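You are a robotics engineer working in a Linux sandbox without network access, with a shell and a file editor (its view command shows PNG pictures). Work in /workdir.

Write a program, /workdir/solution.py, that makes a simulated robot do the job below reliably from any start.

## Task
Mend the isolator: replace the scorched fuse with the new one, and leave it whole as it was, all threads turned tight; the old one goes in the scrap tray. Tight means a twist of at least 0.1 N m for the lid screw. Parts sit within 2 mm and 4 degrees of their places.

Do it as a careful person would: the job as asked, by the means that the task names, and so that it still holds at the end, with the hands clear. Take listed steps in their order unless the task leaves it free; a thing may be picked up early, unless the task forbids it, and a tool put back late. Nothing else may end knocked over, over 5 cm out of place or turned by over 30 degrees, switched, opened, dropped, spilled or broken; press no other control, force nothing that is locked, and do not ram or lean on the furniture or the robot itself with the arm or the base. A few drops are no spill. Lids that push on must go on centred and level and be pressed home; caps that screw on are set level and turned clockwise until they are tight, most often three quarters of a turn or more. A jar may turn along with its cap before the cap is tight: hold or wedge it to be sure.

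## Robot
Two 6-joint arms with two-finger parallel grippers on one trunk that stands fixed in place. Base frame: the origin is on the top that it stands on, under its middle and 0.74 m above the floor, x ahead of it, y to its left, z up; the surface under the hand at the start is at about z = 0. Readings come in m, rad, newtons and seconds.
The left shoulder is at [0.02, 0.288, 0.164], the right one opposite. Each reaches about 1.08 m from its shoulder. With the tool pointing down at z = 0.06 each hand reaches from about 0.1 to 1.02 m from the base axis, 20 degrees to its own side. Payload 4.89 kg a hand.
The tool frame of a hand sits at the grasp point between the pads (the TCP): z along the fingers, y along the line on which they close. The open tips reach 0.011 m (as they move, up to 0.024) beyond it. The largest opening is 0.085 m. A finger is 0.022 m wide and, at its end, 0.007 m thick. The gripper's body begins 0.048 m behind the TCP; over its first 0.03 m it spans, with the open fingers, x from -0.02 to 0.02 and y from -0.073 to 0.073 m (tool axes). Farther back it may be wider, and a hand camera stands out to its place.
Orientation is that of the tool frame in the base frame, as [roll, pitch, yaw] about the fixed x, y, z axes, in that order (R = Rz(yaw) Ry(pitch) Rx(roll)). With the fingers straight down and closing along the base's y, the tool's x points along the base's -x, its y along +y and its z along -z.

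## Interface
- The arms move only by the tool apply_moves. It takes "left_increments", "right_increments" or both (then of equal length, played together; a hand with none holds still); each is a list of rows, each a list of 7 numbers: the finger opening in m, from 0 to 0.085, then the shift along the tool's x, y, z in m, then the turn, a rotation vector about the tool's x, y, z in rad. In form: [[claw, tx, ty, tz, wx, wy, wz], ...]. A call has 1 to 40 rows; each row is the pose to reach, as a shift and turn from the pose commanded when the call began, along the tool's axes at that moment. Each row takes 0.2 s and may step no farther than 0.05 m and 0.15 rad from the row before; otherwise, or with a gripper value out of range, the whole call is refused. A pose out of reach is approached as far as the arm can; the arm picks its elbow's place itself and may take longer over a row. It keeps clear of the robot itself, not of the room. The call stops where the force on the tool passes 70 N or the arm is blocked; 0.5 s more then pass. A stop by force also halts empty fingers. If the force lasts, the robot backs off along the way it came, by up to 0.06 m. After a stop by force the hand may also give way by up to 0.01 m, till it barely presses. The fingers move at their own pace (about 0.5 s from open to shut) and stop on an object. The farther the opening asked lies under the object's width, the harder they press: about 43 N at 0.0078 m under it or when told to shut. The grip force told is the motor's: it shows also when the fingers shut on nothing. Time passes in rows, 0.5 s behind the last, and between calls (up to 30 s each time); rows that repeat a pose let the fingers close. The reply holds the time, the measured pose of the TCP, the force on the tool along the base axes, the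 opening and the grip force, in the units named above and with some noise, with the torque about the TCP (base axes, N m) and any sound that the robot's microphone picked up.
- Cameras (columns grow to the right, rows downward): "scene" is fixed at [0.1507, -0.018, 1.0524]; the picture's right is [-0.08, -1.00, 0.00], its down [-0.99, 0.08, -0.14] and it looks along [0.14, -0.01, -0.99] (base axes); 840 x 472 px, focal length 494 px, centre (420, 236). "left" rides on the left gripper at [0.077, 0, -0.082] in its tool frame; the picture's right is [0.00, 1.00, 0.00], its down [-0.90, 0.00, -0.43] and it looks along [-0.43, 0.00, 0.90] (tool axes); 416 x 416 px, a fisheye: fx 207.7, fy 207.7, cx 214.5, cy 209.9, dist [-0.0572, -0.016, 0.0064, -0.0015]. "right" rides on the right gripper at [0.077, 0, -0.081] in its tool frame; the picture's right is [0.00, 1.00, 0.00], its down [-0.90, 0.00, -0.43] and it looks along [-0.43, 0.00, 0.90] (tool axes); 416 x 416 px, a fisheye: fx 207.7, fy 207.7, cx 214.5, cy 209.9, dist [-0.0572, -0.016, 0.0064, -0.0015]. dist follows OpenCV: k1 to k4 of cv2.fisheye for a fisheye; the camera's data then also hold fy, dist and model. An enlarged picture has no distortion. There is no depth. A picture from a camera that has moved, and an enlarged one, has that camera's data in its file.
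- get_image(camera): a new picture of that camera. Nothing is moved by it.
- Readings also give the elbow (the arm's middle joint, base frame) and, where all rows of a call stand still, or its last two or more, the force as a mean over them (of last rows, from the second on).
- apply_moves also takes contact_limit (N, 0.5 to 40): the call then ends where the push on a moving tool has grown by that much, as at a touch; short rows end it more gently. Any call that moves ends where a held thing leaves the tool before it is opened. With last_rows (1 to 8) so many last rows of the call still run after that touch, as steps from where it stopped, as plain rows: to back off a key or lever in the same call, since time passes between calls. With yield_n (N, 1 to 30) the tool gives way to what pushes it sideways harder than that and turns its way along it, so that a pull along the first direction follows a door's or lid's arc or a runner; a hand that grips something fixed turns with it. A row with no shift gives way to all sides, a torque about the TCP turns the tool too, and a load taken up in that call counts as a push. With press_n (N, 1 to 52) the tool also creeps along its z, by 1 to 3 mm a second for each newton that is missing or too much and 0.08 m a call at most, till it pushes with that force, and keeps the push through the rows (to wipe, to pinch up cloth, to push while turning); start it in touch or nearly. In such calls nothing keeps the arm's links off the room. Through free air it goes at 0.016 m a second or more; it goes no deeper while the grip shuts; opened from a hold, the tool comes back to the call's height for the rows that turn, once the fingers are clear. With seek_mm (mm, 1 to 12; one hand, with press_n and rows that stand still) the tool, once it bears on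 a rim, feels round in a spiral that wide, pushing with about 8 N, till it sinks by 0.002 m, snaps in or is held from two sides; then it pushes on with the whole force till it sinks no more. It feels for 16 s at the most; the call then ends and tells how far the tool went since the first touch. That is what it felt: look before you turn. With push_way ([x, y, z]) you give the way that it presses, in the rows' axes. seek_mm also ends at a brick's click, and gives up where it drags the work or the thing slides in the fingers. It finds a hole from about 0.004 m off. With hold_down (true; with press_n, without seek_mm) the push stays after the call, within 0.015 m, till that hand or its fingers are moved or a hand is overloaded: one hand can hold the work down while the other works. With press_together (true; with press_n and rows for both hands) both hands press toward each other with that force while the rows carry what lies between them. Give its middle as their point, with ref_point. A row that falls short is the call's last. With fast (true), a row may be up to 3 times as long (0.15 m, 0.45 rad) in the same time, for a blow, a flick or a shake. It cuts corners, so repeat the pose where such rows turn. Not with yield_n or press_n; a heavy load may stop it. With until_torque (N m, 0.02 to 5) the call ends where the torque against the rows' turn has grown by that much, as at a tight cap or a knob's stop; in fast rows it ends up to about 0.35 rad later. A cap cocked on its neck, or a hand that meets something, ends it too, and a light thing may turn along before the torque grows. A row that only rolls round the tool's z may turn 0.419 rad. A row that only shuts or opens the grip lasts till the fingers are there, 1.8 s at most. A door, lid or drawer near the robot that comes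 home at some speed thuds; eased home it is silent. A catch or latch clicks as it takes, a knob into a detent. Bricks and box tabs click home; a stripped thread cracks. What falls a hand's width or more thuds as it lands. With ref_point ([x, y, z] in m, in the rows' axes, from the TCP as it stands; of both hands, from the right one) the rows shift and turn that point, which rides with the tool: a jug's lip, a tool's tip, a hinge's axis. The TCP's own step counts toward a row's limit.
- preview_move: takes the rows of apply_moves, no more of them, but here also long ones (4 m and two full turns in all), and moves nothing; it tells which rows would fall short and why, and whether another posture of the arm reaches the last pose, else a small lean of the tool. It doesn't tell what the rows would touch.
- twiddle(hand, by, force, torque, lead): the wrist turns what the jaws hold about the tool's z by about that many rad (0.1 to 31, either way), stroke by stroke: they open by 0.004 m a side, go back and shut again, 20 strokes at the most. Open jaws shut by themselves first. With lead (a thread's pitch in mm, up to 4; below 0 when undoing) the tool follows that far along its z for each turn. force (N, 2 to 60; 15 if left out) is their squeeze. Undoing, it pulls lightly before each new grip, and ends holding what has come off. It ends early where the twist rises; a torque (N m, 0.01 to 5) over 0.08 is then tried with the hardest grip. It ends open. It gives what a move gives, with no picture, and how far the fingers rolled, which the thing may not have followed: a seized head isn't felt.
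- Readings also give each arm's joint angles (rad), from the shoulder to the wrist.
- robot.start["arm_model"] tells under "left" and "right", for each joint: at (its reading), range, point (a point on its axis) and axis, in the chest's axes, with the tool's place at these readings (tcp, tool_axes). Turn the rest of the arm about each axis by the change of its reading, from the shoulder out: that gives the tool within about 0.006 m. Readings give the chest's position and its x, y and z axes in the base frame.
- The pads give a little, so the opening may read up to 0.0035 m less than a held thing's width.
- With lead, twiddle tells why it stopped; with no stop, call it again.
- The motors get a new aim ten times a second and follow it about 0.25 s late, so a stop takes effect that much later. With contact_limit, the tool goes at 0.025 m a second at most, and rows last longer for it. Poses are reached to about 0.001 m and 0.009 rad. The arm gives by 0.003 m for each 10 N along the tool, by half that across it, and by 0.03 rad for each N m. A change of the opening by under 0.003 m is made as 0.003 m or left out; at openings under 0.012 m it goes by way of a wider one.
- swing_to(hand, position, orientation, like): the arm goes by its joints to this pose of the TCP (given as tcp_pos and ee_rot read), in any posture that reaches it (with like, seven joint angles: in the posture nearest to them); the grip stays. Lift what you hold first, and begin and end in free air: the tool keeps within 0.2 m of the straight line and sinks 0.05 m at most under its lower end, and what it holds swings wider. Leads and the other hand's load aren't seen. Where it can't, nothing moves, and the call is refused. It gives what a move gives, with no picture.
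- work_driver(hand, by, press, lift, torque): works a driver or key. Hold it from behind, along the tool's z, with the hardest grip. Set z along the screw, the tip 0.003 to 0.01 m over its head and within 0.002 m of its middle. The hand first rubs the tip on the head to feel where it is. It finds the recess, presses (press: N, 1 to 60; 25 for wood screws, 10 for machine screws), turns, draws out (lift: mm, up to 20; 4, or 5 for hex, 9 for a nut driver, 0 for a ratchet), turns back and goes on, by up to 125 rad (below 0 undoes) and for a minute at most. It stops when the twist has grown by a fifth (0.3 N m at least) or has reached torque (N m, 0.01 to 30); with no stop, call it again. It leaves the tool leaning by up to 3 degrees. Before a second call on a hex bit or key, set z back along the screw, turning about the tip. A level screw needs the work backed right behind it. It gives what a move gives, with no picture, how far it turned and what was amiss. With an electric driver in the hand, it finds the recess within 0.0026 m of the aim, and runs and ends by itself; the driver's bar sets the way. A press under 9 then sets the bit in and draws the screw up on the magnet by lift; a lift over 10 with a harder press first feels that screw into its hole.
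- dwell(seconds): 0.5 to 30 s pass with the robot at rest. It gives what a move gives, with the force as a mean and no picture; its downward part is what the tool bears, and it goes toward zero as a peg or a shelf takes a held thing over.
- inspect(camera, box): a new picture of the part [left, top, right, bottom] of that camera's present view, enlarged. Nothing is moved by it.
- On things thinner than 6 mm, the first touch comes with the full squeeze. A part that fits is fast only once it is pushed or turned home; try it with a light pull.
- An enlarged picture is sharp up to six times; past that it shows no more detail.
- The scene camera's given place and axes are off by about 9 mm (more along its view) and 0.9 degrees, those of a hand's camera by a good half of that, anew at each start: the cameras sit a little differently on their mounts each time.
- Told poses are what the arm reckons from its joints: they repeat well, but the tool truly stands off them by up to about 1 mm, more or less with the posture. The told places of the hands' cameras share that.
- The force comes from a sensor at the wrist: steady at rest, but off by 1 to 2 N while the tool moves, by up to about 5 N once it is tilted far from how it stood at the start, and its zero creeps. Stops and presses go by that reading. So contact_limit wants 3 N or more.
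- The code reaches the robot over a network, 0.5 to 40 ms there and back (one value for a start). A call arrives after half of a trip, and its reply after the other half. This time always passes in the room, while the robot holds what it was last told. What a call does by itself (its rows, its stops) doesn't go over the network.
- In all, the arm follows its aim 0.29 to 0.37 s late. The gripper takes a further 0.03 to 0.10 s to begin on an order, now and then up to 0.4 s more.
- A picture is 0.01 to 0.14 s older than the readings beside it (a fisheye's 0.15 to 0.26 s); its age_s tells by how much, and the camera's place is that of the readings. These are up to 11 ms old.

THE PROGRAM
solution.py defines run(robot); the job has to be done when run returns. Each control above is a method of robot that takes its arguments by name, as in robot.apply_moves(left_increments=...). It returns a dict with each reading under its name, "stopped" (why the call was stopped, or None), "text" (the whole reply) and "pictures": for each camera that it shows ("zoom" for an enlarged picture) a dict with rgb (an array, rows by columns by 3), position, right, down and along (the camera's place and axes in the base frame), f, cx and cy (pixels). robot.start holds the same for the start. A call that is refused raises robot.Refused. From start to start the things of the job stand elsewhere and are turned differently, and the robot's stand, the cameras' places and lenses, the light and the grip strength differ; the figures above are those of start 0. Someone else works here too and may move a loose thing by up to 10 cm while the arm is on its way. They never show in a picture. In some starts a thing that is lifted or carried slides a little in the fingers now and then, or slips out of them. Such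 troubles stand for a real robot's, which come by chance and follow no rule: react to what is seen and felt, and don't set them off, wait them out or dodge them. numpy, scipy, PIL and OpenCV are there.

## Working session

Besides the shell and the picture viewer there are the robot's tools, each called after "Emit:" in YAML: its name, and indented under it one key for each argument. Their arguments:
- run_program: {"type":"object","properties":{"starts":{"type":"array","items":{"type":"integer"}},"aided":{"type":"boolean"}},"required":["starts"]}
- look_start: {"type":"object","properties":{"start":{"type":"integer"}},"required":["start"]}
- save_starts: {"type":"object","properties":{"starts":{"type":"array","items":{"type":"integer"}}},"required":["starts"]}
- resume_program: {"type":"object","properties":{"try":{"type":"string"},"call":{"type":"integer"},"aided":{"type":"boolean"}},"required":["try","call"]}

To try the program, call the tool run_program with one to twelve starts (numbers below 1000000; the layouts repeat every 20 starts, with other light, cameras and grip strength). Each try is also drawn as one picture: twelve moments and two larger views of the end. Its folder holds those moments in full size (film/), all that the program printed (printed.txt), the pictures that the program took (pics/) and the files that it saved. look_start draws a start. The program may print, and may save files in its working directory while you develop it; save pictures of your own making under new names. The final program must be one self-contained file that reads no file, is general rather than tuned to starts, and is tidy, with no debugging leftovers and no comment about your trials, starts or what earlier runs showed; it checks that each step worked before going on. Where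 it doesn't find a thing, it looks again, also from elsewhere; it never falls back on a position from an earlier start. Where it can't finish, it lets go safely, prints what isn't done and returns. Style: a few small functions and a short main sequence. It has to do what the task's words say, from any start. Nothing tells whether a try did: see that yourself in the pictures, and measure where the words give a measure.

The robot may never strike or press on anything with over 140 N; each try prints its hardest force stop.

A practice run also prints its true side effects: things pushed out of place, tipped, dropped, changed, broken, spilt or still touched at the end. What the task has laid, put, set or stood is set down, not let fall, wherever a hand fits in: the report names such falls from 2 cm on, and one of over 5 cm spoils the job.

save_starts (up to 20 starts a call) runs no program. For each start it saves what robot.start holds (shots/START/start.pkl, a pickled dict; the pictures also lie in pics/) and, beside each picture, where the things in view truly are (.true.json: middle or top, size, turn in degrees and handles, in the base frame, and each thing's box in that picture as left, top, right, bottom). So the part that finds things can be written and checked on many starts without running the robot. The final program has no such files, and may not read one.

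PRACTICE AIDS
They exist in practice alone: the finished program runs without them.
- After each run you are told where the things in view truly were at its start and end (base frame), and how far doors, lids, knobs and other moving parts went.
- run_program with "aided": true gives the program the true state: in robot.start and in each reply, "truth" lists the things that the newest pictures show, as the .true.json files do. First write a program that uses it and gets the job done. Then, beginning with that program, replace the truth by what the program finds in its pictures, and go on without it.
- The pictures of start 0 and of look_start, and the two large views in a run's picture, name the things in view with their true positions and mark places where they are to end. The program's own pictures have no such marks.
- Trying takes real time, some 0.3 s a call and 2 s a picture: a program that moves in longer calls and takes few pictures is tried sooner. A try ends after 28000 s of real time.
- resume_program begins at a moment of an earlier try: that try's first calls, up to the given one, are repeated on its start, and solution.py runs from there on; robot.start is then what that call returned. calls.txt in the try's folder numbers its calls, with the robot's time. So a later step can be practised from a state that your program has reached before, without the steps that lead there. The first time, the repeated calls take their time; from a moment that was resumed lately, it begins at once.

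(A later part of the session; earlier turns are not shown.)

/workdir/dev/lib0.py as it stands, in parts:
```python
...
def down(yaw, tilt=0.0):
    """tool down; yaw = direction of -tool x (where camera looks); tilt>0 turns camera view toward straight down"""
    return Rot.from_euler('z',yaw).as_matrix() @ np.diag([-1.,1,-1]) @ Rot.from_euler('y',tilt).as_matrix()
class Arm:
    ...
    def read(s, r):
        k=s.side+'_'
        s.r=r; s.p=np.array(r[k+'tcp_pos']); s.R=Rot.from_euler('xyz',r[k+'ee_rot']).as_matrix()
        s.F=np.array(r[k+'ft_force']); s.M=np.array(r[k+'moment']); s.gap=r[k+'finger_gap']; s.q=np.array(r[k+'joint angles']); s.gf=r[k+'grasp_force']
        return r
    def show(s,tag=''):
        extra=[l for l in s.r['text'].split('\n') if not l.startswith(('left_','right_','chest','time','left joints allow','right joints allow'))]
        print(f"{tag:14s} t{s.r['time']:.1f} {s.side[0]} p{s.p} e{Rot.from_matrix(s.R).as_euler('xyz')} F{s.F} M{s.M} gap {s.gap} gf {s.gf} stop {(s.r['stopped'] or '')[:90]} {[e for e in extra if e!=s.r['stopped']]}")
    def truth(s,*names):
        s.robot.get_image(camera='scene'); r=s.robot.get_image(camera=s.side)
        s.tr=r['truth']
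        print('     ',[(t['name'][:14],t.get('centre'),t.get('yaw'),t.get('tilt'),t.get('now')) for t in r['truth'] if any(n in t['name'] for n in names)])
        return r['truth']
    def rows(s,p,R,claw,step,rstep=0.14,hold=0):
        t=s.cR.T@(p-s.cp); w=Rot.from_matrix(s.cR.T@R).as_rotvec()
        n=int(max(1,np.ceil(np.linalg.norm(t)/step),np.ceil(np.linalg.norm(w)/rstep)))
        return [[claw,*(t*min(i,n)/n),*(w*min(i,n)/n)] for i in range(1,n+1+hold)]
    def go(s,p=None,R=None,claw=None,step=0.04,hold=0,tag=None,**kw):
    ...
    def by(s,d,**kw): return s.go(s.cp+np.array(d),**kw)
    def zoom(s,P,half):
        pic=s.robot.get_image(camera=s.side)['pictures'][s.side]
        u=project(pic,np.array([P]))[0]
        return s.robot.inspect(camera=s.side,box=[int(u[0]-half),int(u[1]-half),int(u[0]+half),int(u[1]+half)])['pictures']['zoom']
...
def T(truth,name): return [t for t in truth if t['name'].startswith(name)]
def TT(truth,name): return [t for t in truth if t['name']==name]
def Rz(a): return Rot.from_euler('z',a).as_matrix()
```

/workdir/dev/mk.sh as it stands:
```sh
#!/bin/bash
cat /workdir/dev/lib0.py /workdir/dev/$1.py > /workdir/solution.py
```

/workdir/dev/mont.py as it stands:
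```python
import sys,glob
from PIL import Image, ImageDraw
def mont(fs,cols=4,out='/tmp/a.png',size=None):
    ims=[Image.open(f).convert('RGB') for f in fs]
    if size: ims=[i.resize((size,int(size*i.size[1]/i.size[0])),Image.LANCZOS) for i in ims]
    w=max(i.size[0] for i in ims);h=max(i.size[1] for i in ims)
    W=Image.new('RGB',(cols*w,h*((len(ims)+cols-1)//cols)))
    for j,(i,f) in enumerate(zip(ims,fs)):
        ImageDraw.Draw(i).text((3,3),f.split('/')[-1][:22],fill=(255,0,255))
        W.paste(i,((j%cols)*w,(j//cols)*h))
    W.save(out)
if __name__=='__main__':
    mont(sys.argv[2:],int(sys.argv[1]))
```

Emit:
resume_program:
  try: "014_start0"
  call: 349
  aided: true

```text
start 0: the program ran to its end; ended at 616 s after 107 calls; force stops 0; side effects: wj drivers power is still touched; picture: runs/015_start0/film.png
truly, at the start (base frame, m): isolator middle [0.219, -0.066, 0.026], turned -84.0 degrees; isolator lid middle [0.225, -0.065, 0.059], turned -84.0 degrees; new fuse middle [0.46, -0.15, 0.011], turned -80.0 degrees; lid screw middle [0.216, 0.023, 0.049], turned -84.0 degrees; lid screw middle [0.235, -0.152, 0.049], turned -84.0 degrees; orange service plug middle [0.231, -0.113, 0.057], turned -84.0 degrees; scrap top [0.37, 0.185, 0.004], turned -88.0 degrees; electric cross screwdriver middle [0.434, -0.406, 0.159], turned -72.0 degrees; way bar (green end pushed in: it drives in; red: o middle [0.429, -0.407, 0.108], slid to 0.005 (shut -0.005, open 0.005); leaflet middle [0.692, -0.159, 0.133], turned -90.0 degrees; electric cross screwdriver shaft middle [0.435, -0.406, 0.055], turned to -0.0 degrees (shut 0.0, open 360.0); tool block middle [0.435, -0.405, 0.035], turned -72.0 degrees; fuse rest middle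 [0.4, -0.255, 0.009], turned -87.0 degrees; scrap tray middle [0.37, 0.185, 0.011], turned -88.0 degrees; screw stand middle [0.315, -0.255, 0.009], turned -92.0 degrees
truly, at the end (base frame, m): isolator middle [0.217, -0.068, 0.026], turned -84.0 degrees; isolator lid middle [0.223, -0.067, 0.059], turned -84.0 degrees; lid screw middle [0.215, 0.02, 0.049], turned 153.0 degrees; lid screw middle [0.232, -0.155, 0.049], turned -131.0 degrees; orange service plug middle [0.349, 0.03, 0.027], turned -84.0 degrees; scorched fuse middle [0.37, 0.185, 0.015], turned -84.0 degrees; scrap top [0.37, 0.185, 0.004], turned -88.0 degrees; electric cross screwdriver middle [0.214, 0.021, 0.241], turned 1.0 degrees; way bar (green end pushed in: it drives in; red: o middle [0.215, 0.016, 0.191], slid to 0.005 (shut -0.005, open 0.005); electric cross screwdriver shaft middle [0.215, 0.021, 0.137], turned to 12925.8 degrees (shut 0.0, open 360.0); scrap tray middle [0.37, 0.185, 0.011], turned -88.0 degrees; screw stand middle [0.315, -0.255, 0.009], turned -92.0 degrees; fuse rest middle [0.4, -0.255, 0.009], turned -87.0 degrees
truly, parts that move: way bar (green end pushed in: it drives in; red: o slides from -5 (shut) to 5 (open) mm: 5 at the start, -5 to 5 on the way, 5 at the end; electric cross screwdriver shaft turns from 0 (shut) to 360 (open) degrees: -0 at the start, -0 to 16024.2 on the way, 12925.8 at the end
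38.5 l p[0.3592 0.0438 0.3297] e[-3.133  1.001  1.576] F[ 0.5  0.9 -1.1] M[-0.19  0.02 -0.09] gap 0.0852 gf 0.0 stop  []
at             t546.4 l p[ 0.3592 -0.0957  0.2359] e[-3.133  1.001  1.576] F[ 0.3  0.4 -1.2] M[-0.17  0.01 -0.05] gap 0.0852 gf 0.2 stop  []
push           t549.9 l p[ 0.338  -0.0952  0.2358] e[-3.133  1.001  1.576] F[ 0.6  0.4 -0.8] M[-0.09  0.   -0.1 ] gap 0.0852 gf 0.1 stop  ['heard: click']
      [('way bar (green', [0.355, -0.1, 0.238], None, None, 0.005), ('electric cross', [0.36, -0.102, 0.288], -90.0, 1, None), ('electric cross', [0.36, -0.099, 0.185], None, None, 16024.2)]
above          t560.5 r p[ 0.232  -0.1547  0.2641] e[ 3.137  0.002 -3.14 ] F[-0.7  0.1 -2.9] M[-0.03 -0.09 -0.01] gap 0.042 gf 42.3 stop  []
      [('lid screw', [0.215, 0.021, 0.053], -109.0, 0, None), ('lid screw', [0.232, -0.155, 0.053], -75.0, 0, None), ('electric cross', [0.234, -0.154, 0.222], 0.0, 1, None), ('electric cross', [0.232, -0.154, 0.119], None, None, 16024.2)]
driver         t586.2 r p[ 0.2325 -0.1544  0.2517] e[-3.141  0.011 -3.121] F[-0.4 -0.3 -5.7] M[ 0.06 -0.06  0.09] gap 0.042 gf 43.1 stop the twist has grown ['heard: click', 'turned: 0.0', 'stopped: the twist has grown']
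      [('isolator', [0.217, -0.068, 0.026], -84.0, 0, None), ('isolator lid', [0.223, -0.067, 0.059], -84.0, 0, None), ('lid screw', [0.215, 0.021, 0.053], -109.0, 0, None), ('lid screw', [0.232, -0.155, 0.049], -131.0, 0, None), ('electric cross', [0.234, -0.154, 0.21], 1.0, 1, None), ('electric cross', [0.233, -0.155, 0.106], None, None, 14532.4)]
above          t590.2 r p[0.2151 0.0199 0.2647] e[ 3.14  0.   -3.14] F[-0.9 -0.6 -3. ] M[ 0.07 -0.13 -0.02] gap 0.042 gf 42.9 stop  []
      [('lid screw', [0.215, 0.021, 0.053], -109.0, 0, None), ('lid screw', [0.232, -0.155, 0.049], -131.0, 0, None), ('electric cross', [0.216, 0.02, 0.223], 0.0, 1, None), ('electric cross', [0.214, 0.02, 0.119], None, None, 14532.4)]
driver         t615.1 r p[0.2118 0.0209 0.2516] e[-3.14   0.024 -3.117] F[-0.6  0.4 -6.4] M[-0.06 -0.12  0.04] gap 0.042 gf 43.0 stop the twist has grown ['heard: click', 'turned: 0.0', 'stopped: the twist has grown']
      [('isolator', [0.217, -0.068, 0.026], -84.0, 0, None), ('isolator lid', [0.223, -0.067, 0.059], -84.0, 0, None), ('lid screw', [0.215, 0.02, 0.049], 153.0, 0, None), ('lid screw', [0.232, -0.155, 0.049], -131.0, 0, None), ('electric cross', [0.214, 0.021, 0.21], 1.0, 0, None), ('electric cross', [0.214, 0.021, 0.106], None, None, 12925.8)]
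```

```bash
cd /workdir; head -24 runs/015_start0/printed.txt | cut -c1-230; python3 dev/mont.py 6 runs/015_start0/pics/*zoom.png; tail -1 runs/015_start0/calls.txt; grep work_driver runs/015_start0/calls.txt
```

```text
grip           t451.3 r p[0.2194 0.1701 0.0254] e[-3.141  0.     1.672] F[-0.7 -0.7 -0.1] M[ 0.11 -0.13  0.  ] gap 0.044 gf 16.3 stop  []
guard          t458.6 r p[ 0.2213 -0.0376  0.0554] e[-3.141  0.     1.672] F[-0.3  0.3  0.6] M[-0.08 -0.07  0.01] gap 0.044 gf 16.6 stop stopped in row 10 (right hand): the force on the tool changed by as much as was asked; the []
      [('yellow fuse gu', [0.221, -0.038, 0.037], -84.0, 0, None)]
      [('yellow fuse gu', [0.221, -0.038, 0.037], -84.0, 0, None)]
grip           t468.6 r p[0.4986 0.0215 0.0357] e[3.14  0.    1.672] F[-1.4  0.5 -0.2] M[-0.09 -0.26  0.03] gap 0.012 gf 42.7 stop  []
lid            t476.6 r p[ 0.2231 -0.0669  0.0818] e[-3.141 -0.001  1.672] F[-1.6 -0.1  0.2] M[ 0.14 -0.23  0.02] gap 0.012 gf 42.8 stop stopped in row 11 (right hand): the force on the tool changed by as much as was asked; the []
      [('isolator', [0.217, -0.068, 0.026], -84.0, 0, None), ('isolator lid', [0.223, -0.067, 0.059], -84.0, 0, None)]
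      [('isolator', [0.217, -0.068, 0.026], -84.0, 0, None), ('isolator lid', [0.223, -0.067, 0.059], -84.0, 0, None)]
view           t482.9 r p[ 0.1928 -0.0702  0.1983] e[-3.138  0.005 -3.046] F[-0.3 -0.2 -0.1] M[ 0.02 -0.05 -0.04] gap 0.03 gf 0.1 stop  []
at             t487.9 r p[ 0.3139 -0.2751  0.0463] e[-3.138  0.002  3.14 ] F[-0.5 -0.2  0.9] M[ 0.02 -0.09  0.  ] gap 0.0252 gf 0.1 stop  []
grip           t489.6 r p[ 0.3139 -0.2751  0.0465] e[-3.138  0.002  3.14 ] F[-0.9 -0.4  0.5] M[ 0.03 -0.14 -0.01] gap 0.0108 gf 25.4 stop  []
      [('lid screw', [0.315, -0.234, 0.017], -108.0, 0, None), ('lid screw', [0.315, -0.275, 0.097], -28.0, 3, None)]
over           t495.6 r p[ 0.2318 -0.1548  0.1004] e[-3.138  0.002  3.14 ] F[-0.6  0.3  0.1] M[-0.04 -0.09  0.01] gap 0.0108 gf 25.1 stop  []
hole           t497.6 r p[ 0.2319 -0.1551  0.0906] e[-3.138  0.002  3.14 ] F[-0.2 -0.3 -0.3] M[ 0.03 -0.03 -0.02] gap 0.0108 gf 25.7 stop stopped in row 7 (right hand): the force on the tool changed by as much as was asked; the  [
      [('isolator', [0.217, -0.068, 0.026], -84.0, 0, None), ('isolator lid', [0.223, -0.067, 0.059], -84.0, 0, None), ('lid screw', [0.315, -0.234, 0.017], -108.0, 0, None), ('lid screw', [0.233, -0.155, 0.061], -28.0, 3, None)]
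      [('lid screw', [0.315, -0.234, 0.017], -108.0, 0, None), ('lid screw', [0.232, -0.155, 0.053], -75.0, 0, None)]
at             t505.6 r p[ 0.3148 -0.2342  0.0458] e[-3.1412 -0.002   3.14  ] F[-1.2  0.3  0. ] M[-0.06 -0.17 -0.02] gap 0.0244 gf 0.0 stop  []
grip           t507.3 r p[ 0.3148 -0.2341  0.0458] e[-3.1412 -0.002   3.14  ] F[-0.9  0.3  0.1] M[-0.05 -0.13 -0.02] gap 0.0104 gf 19.1 stop  []
      [('lid screw', [0.315, -0.235, 0.097], -108.0, 0, None), ('lid screw', [0.232, -0.155, 0.053], -75.0, 0, None)]
over           t513.8 r p[0.215  0.0204 0.1007] e[ 3.14  -0.002  3.14 ] F[ 0.1 -0.2  0.5] M[0.02 0.   0.  ] gap 0.0104 gf 19.2 stop  []
hole           t516.8 r p[0.2148 0.0203 0.0815] e[-3.1412 -0.002   3.14  ] F[-0.6  0.1 -2.7] M[ 0.05 -0.09 -0.01] gap 0.0108 gf 19.2 stop stopped in row 11 (right hand): the force on the tool changed by as much as was asked; the [
      [('isolator', [0.217, -0.068, 0.026], -84.0, 0, None), ('isolator lid', [0.223, -0.067, 0.059], -84.0, 0, None), ('lid screw', [0.215, 0.02, 0.053], -109.0, 0, None), ('lid screw', [0.232, -0.155, 0.053], -75.0, 0, None)]
      [('lid screw', [0.215, 0.021, 0.053], -109.0, 0, None), ('lid screw', [0.232, -0.155, 0.053], -75.0, 0, None)]
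over           t528.6 r p[ 0.4348 -0.4064  0.1999] e[-3.141  0.     1.888] F[-1.3 -0.7 -0.3] M[ 0.09 -0.19 -0.01] gap 0.07 gf 0.1 stop  []
456 616.1 s apply_moves
101 128.5 s work_driver
105 219.2 s work_driver
445 586.2 s work_driver
453 615.1 s work_driver
```

View /tmp/a.png

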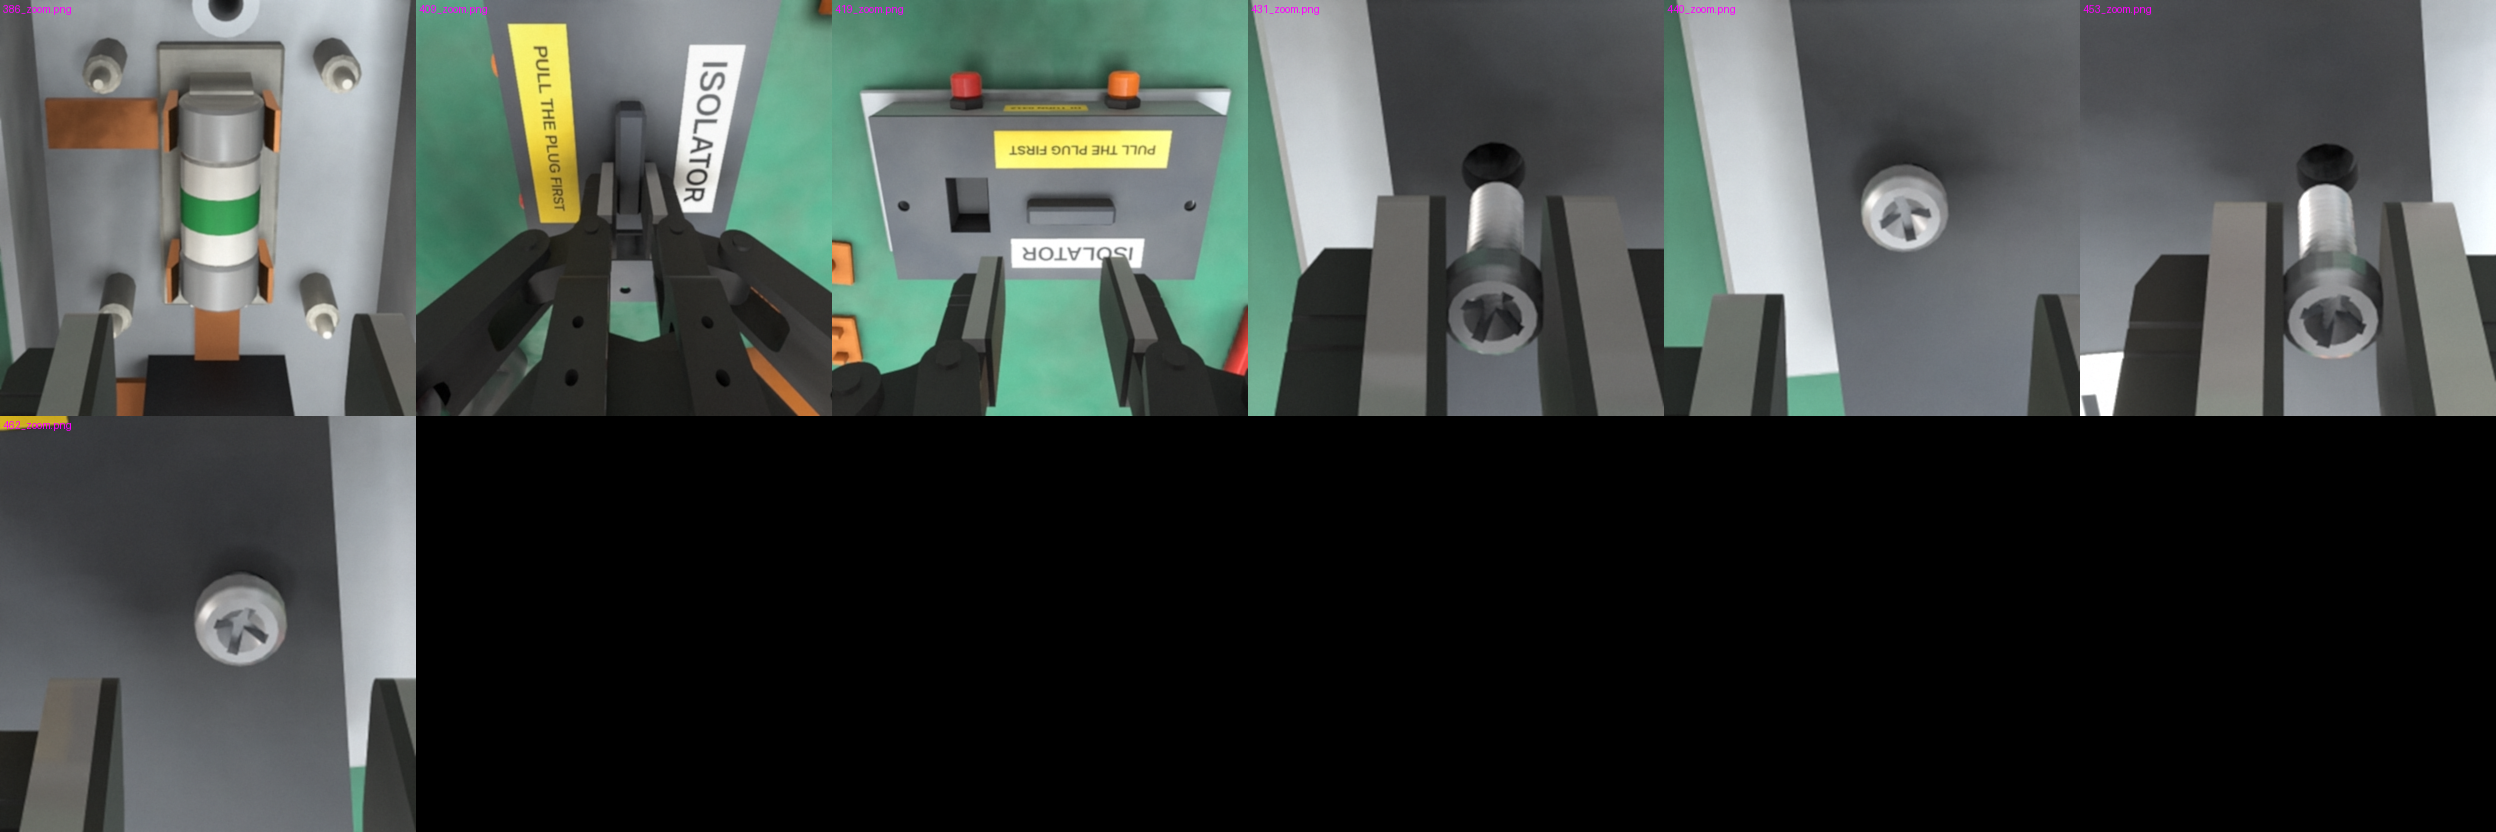

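```bash
cd /workdir; cat > dev/e11.py <<'E'
def run(robot):
    a=Arm(robot,'right'); l=Arm(robot,'left'); a.claw=0.0
    c=np.array([0.2237,-0.0672,0]); y=np.radians(-84.3)
    L=lambda x,yy,z: c+Rz(y)@[x,yy,z]
    a.go(hold=3,tag='free')
    a.by([0,0,-0.036],contact_limit=3,step=0.002,tag='touch')
    for f in (6,10,14,18):
        a.go(hold=8,press_n=f,tag='press'); a.read(robot.dwell(seconds=1)); a.show('dwell'); a.truth('lid screw','shaft')
    a.by([0,0,0.06],step=0.01)
    a.go([0.435,-0.4055,0.31],down(np.radians(-72)))
    a.go([0.435,-0.4055,0.272],hold=2)
    a.go([0.435,-0.4055,0.18],contact_limit=4,step=0.005,tag='home')
    a.go(claw=0.07,hold=3); a.by([0,0,0.1]); a.truth('electric','block')
    a.go([0.349,0.03,0.2],down(y+np.pi/2),claw=0.03); a.go([0.349,0.03,0.09]); a.go([0.349,0.03,0.0585],contact_limit=4,tag='at')
    a.go(claw=0,hold=3); a.by([0,0,0.08]); a.go(L(0.048,0,0.14)); a.go(L(0.048,0,0.12),hold=2); a.zoom(L(0.048,0,0.06),50)
    a.go(L(0.048,0,0.08),contact_limit=4,step=0.002,tag='touch'); a.truth('plug')
    for k in range(8):
        r=a.by([0,0,-0.002],step=0.002,tag='push',hold=2); a.truth('plug')
        if a.F[2]>45: break
    a.by([0,0,0.01]); a.go(claw=0.03,hold=2); a.by([0,0,0.15]); a.truth('plug')
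E
dev/mk.sh e11
```

```text
(no output)
```

Emit:
resume_program:
  try: "015_start0"
  call: 456
  aided: true

```text
start 0: the program ran to its end; ended at 682 s after 67 calls; force stops 0; side effects: none; picture: runs/016_start0/film.png
truly, at the start (base frame, m): isolator middle [0.219, -0.066, 0.026], turned -84.0 degrees; isolator lid middle [0.225, -0.065, 0.059], turned -84.0 degrees; new fuse middle [0.46, -0.15, 0.011], turned -80.0 degrees; lid screw middle [0.216, 0.023, 0.049], turned -84.0 degrees; lid screw middle [0.235, -0.152, 0.049], turned -84.0 degrees; orange service plug middle [0.231, -0.113, 0.057], turned -84.0 degrees; scrap top [0.37, 0.185, 0.004], turned -88.0 degrees; electric cross screwdriver middle [0.434, -0.406, 0.159], turned -72.0 degrees; way bar (green end pushed in: it drives in; red: o middle [0.429, -0.407, 0.108], slid to 0.005 (shut -0.005, open 0.005); leaflet middle [0.692, -0.159, 0.133], turned -90.0 degrees; electric cross screwdriver shaft middle [0.435, -0.406, 0.055], turned to -0.0 degrees (shut 0.0, open 360.0); tool block middle [0.435, -0.405, 0.035], turned -72.0 degrees; fuse rest middle [0.4, -0.255, 0.009], turned -87.0 degrees; scrap tray middle [0.37, 0.185, 0.011], turned -88.0 degrees; screw stand middle [0.315, -0.255, 0.009], turned -92.0 degrees
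truly, at the end (base frame, m): isolator middle [0.217, -0.068, 0.026], turned -84.0 degrees; yellow fuse guard middle [0.221, -0.037, 0.037], turned -84.0 degrees; isolator lid middle [0.223, -0.067, 0.059], turned -84.0 degrees; new fuse middle [0.22, -0.037, 0.027], turned -84.0 degrees; lid screw middle [0.215, 0.02, 0.049], turned 152.0 degrees; lid screw middle [0.232, -0.155, 0.049], turned -131.0 degrees; orange service plug middle [0.228, -0.115, 0.059], turned -84.0 degrees; scorched fuse middle [0.37, 0.185, 0.015], turned -84.0 degrees; scrap top [0.37, 0.185, 0.004], turned -88.0 degrees; screw stand middle [0.315, -0.255, 0.009], turned -92.0 degrees; fuse rest middle [0.4, -0.255, 0.009], turned -87.0 degrees; scrap tray middle [0.37, 0.185, 0.011], turned -88.0 degrees; electric cross screwdriver middle [0.432, -0.407, 0.159], turned -64.0 degrees; way bar (green end pushed in: it drives in; red: o middle [0.428, -0.409, 0.108], slid to 0.005 (shut -0.005, open 0.005); electric cross screwdriver shaft middle [0.434, -0.406, 0.055], turned to 12881.0 degrees (shut 0.0, open 360.0); tool block middle [0.434, -0.405, 0.035], turned -72.0 degrees
truly, parts that move: way bar (green end pushed in: it drives in; red: o slides from -5 (shut) to 5 (open) mm: 5 at the start, 5 to 5 on the way, 5 at the end; electric cross screwdriver shaft turns from 0 (shut) to 360 (open) degrees: -0 at the start, -0 to 16024.2 on the way, 12881 at the end
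 -3.5] M[ 0.04 -0.18 -0.03] gap 0.042 gf 42.9 stop stopped in row 5 (right hand): the force on the tool changed by as much as was asked; the  []
      [('electric cross', [0.432, -0.407, 0.159], -64.0, 1, None), ('electric cross', [0.434, -0.406, 0.055], None, None, 12881.0), ('tool block', [0.434, -0.405, 0.035], -72.0, 0, None)]
at             t656.0 r p[0.3492 0.0301 0.0593] e[ 3.138 -0.003 -3.042] F[-0.4 -0.3 -0.1] M[ 0.02 -0.07 -0.02] gap 0.0304 gf 0.1 stop  []
touch          t664.7 r p[ 0.2285 -0.1144  0.1056] e[ 3.138 -0.003 -3.042] F[-1.2  0.1 -0.9] M[-0.03 -0.2  -0.02] gap 0.016 gf 43.4 stop stopped in row 10 (right hand): the force on the tool changed by as much as was asked; the []
      [('orange service', [0.228, -0.114, 0.073], -84.0, 0, None)]
push           t666.3 r p[ 0.2286 -0.1147  0.1028] e[ 3.14  -0.001 -3.042] F[-0.4 -0.5 -0.2] M[-0.14 -0.1   0.  ] gap 0.016 gf 42.9 stop  []
      [('orange service', [0.228, -0.115, 0.071], -84.0, 0, None)]
push           t668.0 r p[ 0.2284 -0.1147  0.1008] e[ 3.138 -0.003 -3.042] F[-0.9  0.6 -0.5] M[-0.14 -0.14 -0.02] gap 0.016 gf 42.9 stop  []
      [('orange service', [0.228, -0.115, 0.069], -84.0, 0, None)]
push           t669.6 r p[ 0.2285 -0.1147  0.0997] e[ 3.138 -0.003 -3.042] F[-1.   0.3 -0.8] M[-0.06 -0.16 -0.01] gap 0.016 gf 43.2 stop  []
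      [('orange service', [0.228, -0.115, 0.068], -84.0, 0, None)]
push           t671.2 r p[ 0.2283 -0.1146  0.097 ] e[ 3.138 -0.003 -3.042] F[-0.6  0.4 -0.9] M[-0.08 -0.1   0.  ] gap 0.016 gf 42.8 stop  []
      [('orange service', [0.228, -0.115, 0.065], -84.0, 0, None)]
push           t672.8 r p[ 0.2285 -0.1145  0.0949] e[ 3.138 -0.001 -3.042] F[-0.1 -0.5 -0.2] M[ 0.05 -0.04 -0.01] gap 0.016 gf 43.1 stop  []
      [('orange service', [0.228, -0.115, 0.063], -84.0, 0, None)]
push           t674.4 r p[ 0.2284 -0.1146  0.0936] e[ 3.138 -0.003 -3.042] F[-0.2 -0.6 -0.4] M[ 0.07 -0.04 -0.01] gap 0.016 gf 42.8 stop  []
      [('orange service', [0.228, -0.115, 0.062], -84.0, 0, None)]
push           t676.0 r p[ 0.2287 -0.1149  0.0914] e[ 3.138 -0.003 -3.042] F[-0.7 -0.4 -0.4] M[ 0.03 -0.11 -0.02] gap 0.016 gf 42.5 stop  []
      [('orange service', [0.228, -0.115, 0.059], -84.0, 0, None)]
push           t677.6 r p[ 0.2284 -0.1147  0.0904] e[ 3.14  -0.001 -3.042] F[-1.  -0.2  2.9] M[-0.07 -0.12 -0.02] gap 0.016 gf 42.7 stop  []
      [('orange service', [0.228, -0.115, 0.058], -84.0, 0, None)]
      [('orange service', [0.228, -0.115, 0.059], -84.0, 0, None)]
```

```bash
cd /workdir; head -16 runs/016_start0/printed.txt | cut -c1-230; python3 dev/mont.py 6 runs/016_start0/pics/*zoom.png
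```

```text
free           t617.6 r p[0.2118 0.0207 0.2826] e[-3.14   0.024 -3.121] F[-0.4 -0.8 -3.8] M[ 0.1  -0.06 -0.04] gap 0.042 gf 42.6 stop  []
touch          t621.7 r p[0.2118 0.0209 0.2518] e[-3.14   0.025 -3.119] F[-0.2  0.6 -2.9] M[-0.05 -0.06  0.01] gap 0.042 gf 42.1 stop stopped in row 18 (right hand): the force on the tool changed by as much as was asked; the []
press          t624.2 r p[0.2119 0.0212 0.2515] e[-3.14   0.025 -3.117] F[-0.6  0.1  2.9] M[-0.14 -0.01  0.04] gap 0.042 gf 42.7 stop  []
dwell          t625.7 r p[0.2119 0.0212 0.2515] e[-3.14   0.025 -3.117] F[-0.4  0.1  2.8] M[-0.14  0.01  0.05] gap 0.042 gf 43.0 stop  []
      [('lid screw', [0.215, 0.02, 0.049], 153.0, 0, None), ('lid screw', [0.232, -0.155, 0.049], -131.0, 0, None), ('electric cross', [0.215, 0.021, 0.106], None, None, 12925.8)]
press          t628.3 r p[0.212  0.0214 0.2514] e[-3.137  0.024 -3.11 ] F[-0.8 -0.9  7.6] M[-0.17  0.    0.25] gap 0.042 gf 42.6 stop  ['heard: click']
dwell          t629.9 r p[0.212  0.0214 0.2514] e[-3.136  0.025 -3.112] F[-0.7 -0.6  7.5] M[-0.2   0.02  0.22] gap 0.042 gf 42.8 stop  []
      [('lid screw', [0.215, 0.02, 0.049], 152.0, 0, None), ('lid screw', [0.232, -0.155, 0.049], -131.0, 0, None), ('electric cross', [0.215, 0.021, 0.106], None, None, 12924.1)]
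press          t632.5 r p[0.2121 0.0213 0.2513] e[-3.138  0.025 -3.112] F[-0.7 -0.7 10.6] M[-0.21  0.08  0.21] gap 0.042 gf 42.7 stop  []
dwell          t634.0 r p[0.2121 0.0214 0.2513] e[-3.138  0.025 -3.112] F[-1.  -0.8 10.4] M[-0.2   0.03  0.21] gap 0.042 gf 42.9 stop  []
      [('lid screw', [0.215, 0.02, 0.049], 152.0, 0, None), ('lid screw', [0.232, -0.155, 0.049], -131.0, 0, None), ('electric cross', [0.215, 0.021, 0.106], None, None, 12924.1)]
press          t636.6 r p[0.2122 0.0209 0.2513] e[-3.14   0.023 -3.114] F[-1.  -0.7 12.9] M[-0.13  0.08  0.19] gap 0.042 gf 43.0 stop  []
dwell          t638.2 r p[0.2122 0.0209 0.2513] e[-3.14   0.023 -3.114] F[-0.9 -0.7 13. ] M[-0.14  0.1   0.19] gap 0.042 gf 42.7 stop  []
      [('lid screw', [0.215, 0.02, 0.049], 152.0, 0, None), ('lid screw', [0.232, -0.155, 0.049], -131.0, 0, None), ('electric cross', [0.215, 0.021, 0.106], None, None, 12924.2)]
               t640.2 r p[0.2121 0.0204 0.3045] e[-3.14   0.025 -3.121] F[-1.1  0.2 -3.7] M[-0.05 -0.16 -0.04] gap 0.042 gf 42.5 stop  []
               t643.5 r p[ 0.4323 -0.4073  0.3034] e[3.14 0.   1.88] F[-1.1  0.3 -3.3] M[-0.07 -0.17 -0.02] gap 0.042 gf 43.0 stop  []
```

```bash
cd /workdir
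cat > dev/kin.py <<'E'
import numpy as np, json, pickle
from scipy.spatial.transform import Rotation as Rot
UP=np.array([0,0,1.])
def down(yaw, tilt=0.0):
    return Rot.from_euler('z',yaw).as_matrix() @ np.diag([-1.,1,-1]) @ Rot.from_euler('y',tilt).as_matrix()
def skel(side,p,R):
    base=np.array([0.06,-0.42*side,0.164]); z=R[:,2]
    w=p-0.242*z; d=w-base; r=np.hypot(d[0],d[1])
    if r<0.138: return None
    th=np.arctan2(d[1],d[0])-side*np.arcsin(0.134/r)
    out=np.array([np.cos(th),np.sin(th),0]); n=side*np.cross(UP,out)
    a=-side*np.cross(n,z); a/=np.linalg.norm(a)
    w2=w-0.1*a; w1=w2-0.127*n; u,h=(w1-base)@out,(w1-base)[2]; L=np.hypot(u,h)
    if not .13<L<.81: return None
    phi=np.arctan2(h,u)+np.arccos((.425**2+L*L-.392**2)/(.85*L))
    el=base+.425*(np.cos(phi)*out+np.sin(phi)*UP)
    roll=np.arctan2(R[:,0]@np.cross(z,a),-R[:,0]@a)
    return dict(th=th,elbow=el+.007*n,q1=np.pi/2-phi,roll=roll,sh=base+.138*n,n=n,base=base,w=w)
if __name__=='__main__':
    for i in (0,7):
        s=pickle.load(open(f'shots/{i}/start.pkl','rb'))
        for nm,sd in (('left',-1),('right',1)):
            k=skel(sd,np.array(s[nm+'_tcp_pos']),Rot.from_euler('xyz',s[nm+'_ee_rot']).as_matrix())
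            print(nm,np.round([k['th'],k['q1'],k['roll']],3),k['elbow'].round(4),s[nm+'_joint angles'],s[nm+'_elbow'])
    k=skel(-1,np.array([0.2156, 0.1131, 0.1555]),Rot.from_euler('xyz',[-3.136, 0.996, 1.579]).as_matrix()); print(k['th'],k['q1'],k['roll'],k['elbow'],'[-0.213, -0.956, 0.0, 2.763, 1.494, 0.607, -1.941] [-0.278, 0.3398, 0.4089]')
E
python3 dev/kin.py
cat > dev/e12.py <<'E'
def run(robot):
    a=Arm(robot,'right'); l=Arm(robot,'left')
    l.go([0.4,0.45,0.36]); a.go([0.42,-0.2,0.38])
    robot.get_image(camera='scene'); tr=robot.get_image(camera='right')['truth']
    def pv(arm,p,R,w,tag):
        via=np.array([p[0],p[1],0.36]); rows=[]
        for q in (via,np.array(p)):
            rows.append([w,*(arm.cR.T@(q-arm.cp)),*Rot.from_matrix(arm.cR.T@R).as_rotvec()])
        t=robot.preview_move(**{arm.side+'_increments':[[float(x) for x in r] for r in rows]})['text']
        print(tag,'ok' if t.startswith('every') else t[:170].replace('\n',' '))
    d=TT(tr,'electric cross screwdriver')[0]; dy=np.radians(d['yaw'])
    for k in range(3): pv(a,[*d['centre'][:2],0.2],down(dy+k*np.pi/2),0.06,f'driver{k}')
    for s in TT(tr,'screw stand'):
        for yaw,t in ((0,0),(-1.57,0),(1.57,0),(-2.3,0),(-2.3,-.15),(-2.3,-0.3),(2.3,0)):
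            pv(a,[s['centre'][0],s['centre'][1]-0.02,0.046],down(yaw,t),0.025,f'stand {yaw} {t}')
    for s in TT(tr,'new fuse'):
        for k in (0,np.pi):
          for t in (0,-0.3,0.3):
            pv(a,[*s['centre'][:2],0.027],down(np.radians(s['yaw'])+k,t),0.04,f'fuse {k:.0f} {t}')
    a.go([0.28,-0.1,0.3],down(2.7,-0.3),hold=2); a.zoom([0.03,0,0.08],70)
    a.go([0.2,-0.22,0.22],down(2.0,-0.5),hold=2); a.zoom([0.03,0,0.08],80)
E
dev/mk.sh e12
```

```text
left [-0.291  0.134  0.29 ] [0.1124 0.397  0.5852] [0.291, 0.134, 0.0, 1.559, 1.693, 1.571, 0.29] [0.1121, 0.397, 0.5852]
right [ 0.013 -0.036 -0.014] [ 0.0445 -0.4132  0.5887] [0.012, -0.037, 0.0, 1.691, 1.655, 1.571, 0.014] [0.044, -0.413, 0.5892]
left [-0.37   0.215  0.368] [0.1421 0.3806 0.5792] [0.37, 0.215, 0.0, 1.318, 1.532, 1.571, 0.368] [0.1422, 0.3809, 0.5791]
right [-0.33   0.173  0.328] [ 0.1314 -0.437   0.5827] [-0.33, 0.173, 0.0, 1.545, 1.719, 1.571, -0.328] [0.1311, -0.4371, 0.583]
0.2109325947548527 -0.9503892130719653 -1.9397985509317783 [-0.27666795  0.3407548   0.41108074] [-0.213, -0.956, 0.0, 2.763, 1.494, 0.607, -1.941] [-0.278, 0.3398, 0.4089]
```

Emit:
run_program:
  starts: [16]
  aided: true

```text
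start 16: the program ran to its end; ended at 12 s after 19 calls; force stops 0; side effects: none; picture: runs/017_start16/film.png
truly, at the start (base frame, m): isolator middle [0.269, -0.114, 0.026], turned -105.0 degrees; isolator lid middle [0.275, -0.115, 0.059], turned -105.0 degrees; new fuse middle [0.101, -0.041, 0.011], turned -80.0 degrees; lid screw middle [0.298, -0.03, 0.049], turned -105.0 degrees; lid screw middle [0.253, -0.2, 0.049], turned -105.0 degrees; orange service plug middle [0.263, -0.162, 0.057], turned -105.0 degrees; scrap top [0.22, 0.135, 0.004], turned -88.0 degrees; leaflet middle [0.528, -0.07, 0.133], turned -90.0 degrees; electric cross screwdriver middle [0.211, -0.453, 0.159], turned -109.0 degrees; way bar (green end pushed in: it drives in; red: o middle [0.207, -0.452, 0.108], slid to 0.005 (shut -0.005, open 0.005); fuse rest middle [0.25, -0.305, 0.009], turned -87.0 degrees; electric cross screwdriver shaft middle [0.212, -0.454, 0.055], turned to -0.0 degrees (shut 0.0, open 360.0)
truly, at the end (base frame, m): isolator middle [0.269, -0.114, 0.026], turned -105.0 degrees; isolator lid middle [0.275, -0.115, 0.059], turned -105.0 degrees; new fuse middle [0.101, -0.041, 0.011], turned -80.0 degrees; lid screw middle [0.298, -0.03, 0.049], turned -105.0 degrees; lid screw middle [0.253, -0.2, 0.049], turned -105.0 degrees; orange service plug middle [0.263, -0.162, 0.057], turned -105.0 degrees; scrap top [0.22, 0.135, 0.004], turned -88.0 degrees; screw stand middle [0.165, -0.305, 0.009], turned -92.0 degrees; fuse rest middle [0.25, -0.305, 0.009], turned -87.0 degrees; tool block middle [0.212, -0.454, 0.035], turned -109.0 degrees; leaflet middle [0.528, -0.07, 0.133], turned -90.0 degrees; return tags bin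 middle [0.595, 0.41, 0.04], turned -88.0 degrees; scrap tray middle [0.22, 0.135, 0.011], turned -88.0 degrees
truly, parts that move: way bar (green end pushed in: it drives in; red: o slides from -5 (shut) to 5 (open) mm: 5 at the start, 5 to 5 on the way, 5 at the end; electric cross screwdriver shaft turns from 0 (shut) to 360 (open) degrees: -0 at the start, -0 to -0 on the way, -0 at the end
driver0 right hand would fall short: row 1, 2 (row 1: the arm would meet the robot's body; short by 0.013 m and 0.07 rad; no clear posture reaches the last pose from here; it doe
driver1 right hand would fall short: row 1, 2 (row 1: the arm would meet the robot's body; short by 0.013 m and 0.017 rad; no clear posture reaches the last pose from here; it do
driver2 right hand would fall short: row 1, 2 (row 1: the arm would meet the robot's body; short by 0.014 m and 0.052 rad; no clear posture reaches the last pose from here; it do
fuse 0 0 ok
fuse 0 -0.3 ok
fuse 0 0.3 ok
fuse 3 0 ok
fuse 3 -0.3 ok
fuse 3 0.3 ok
```

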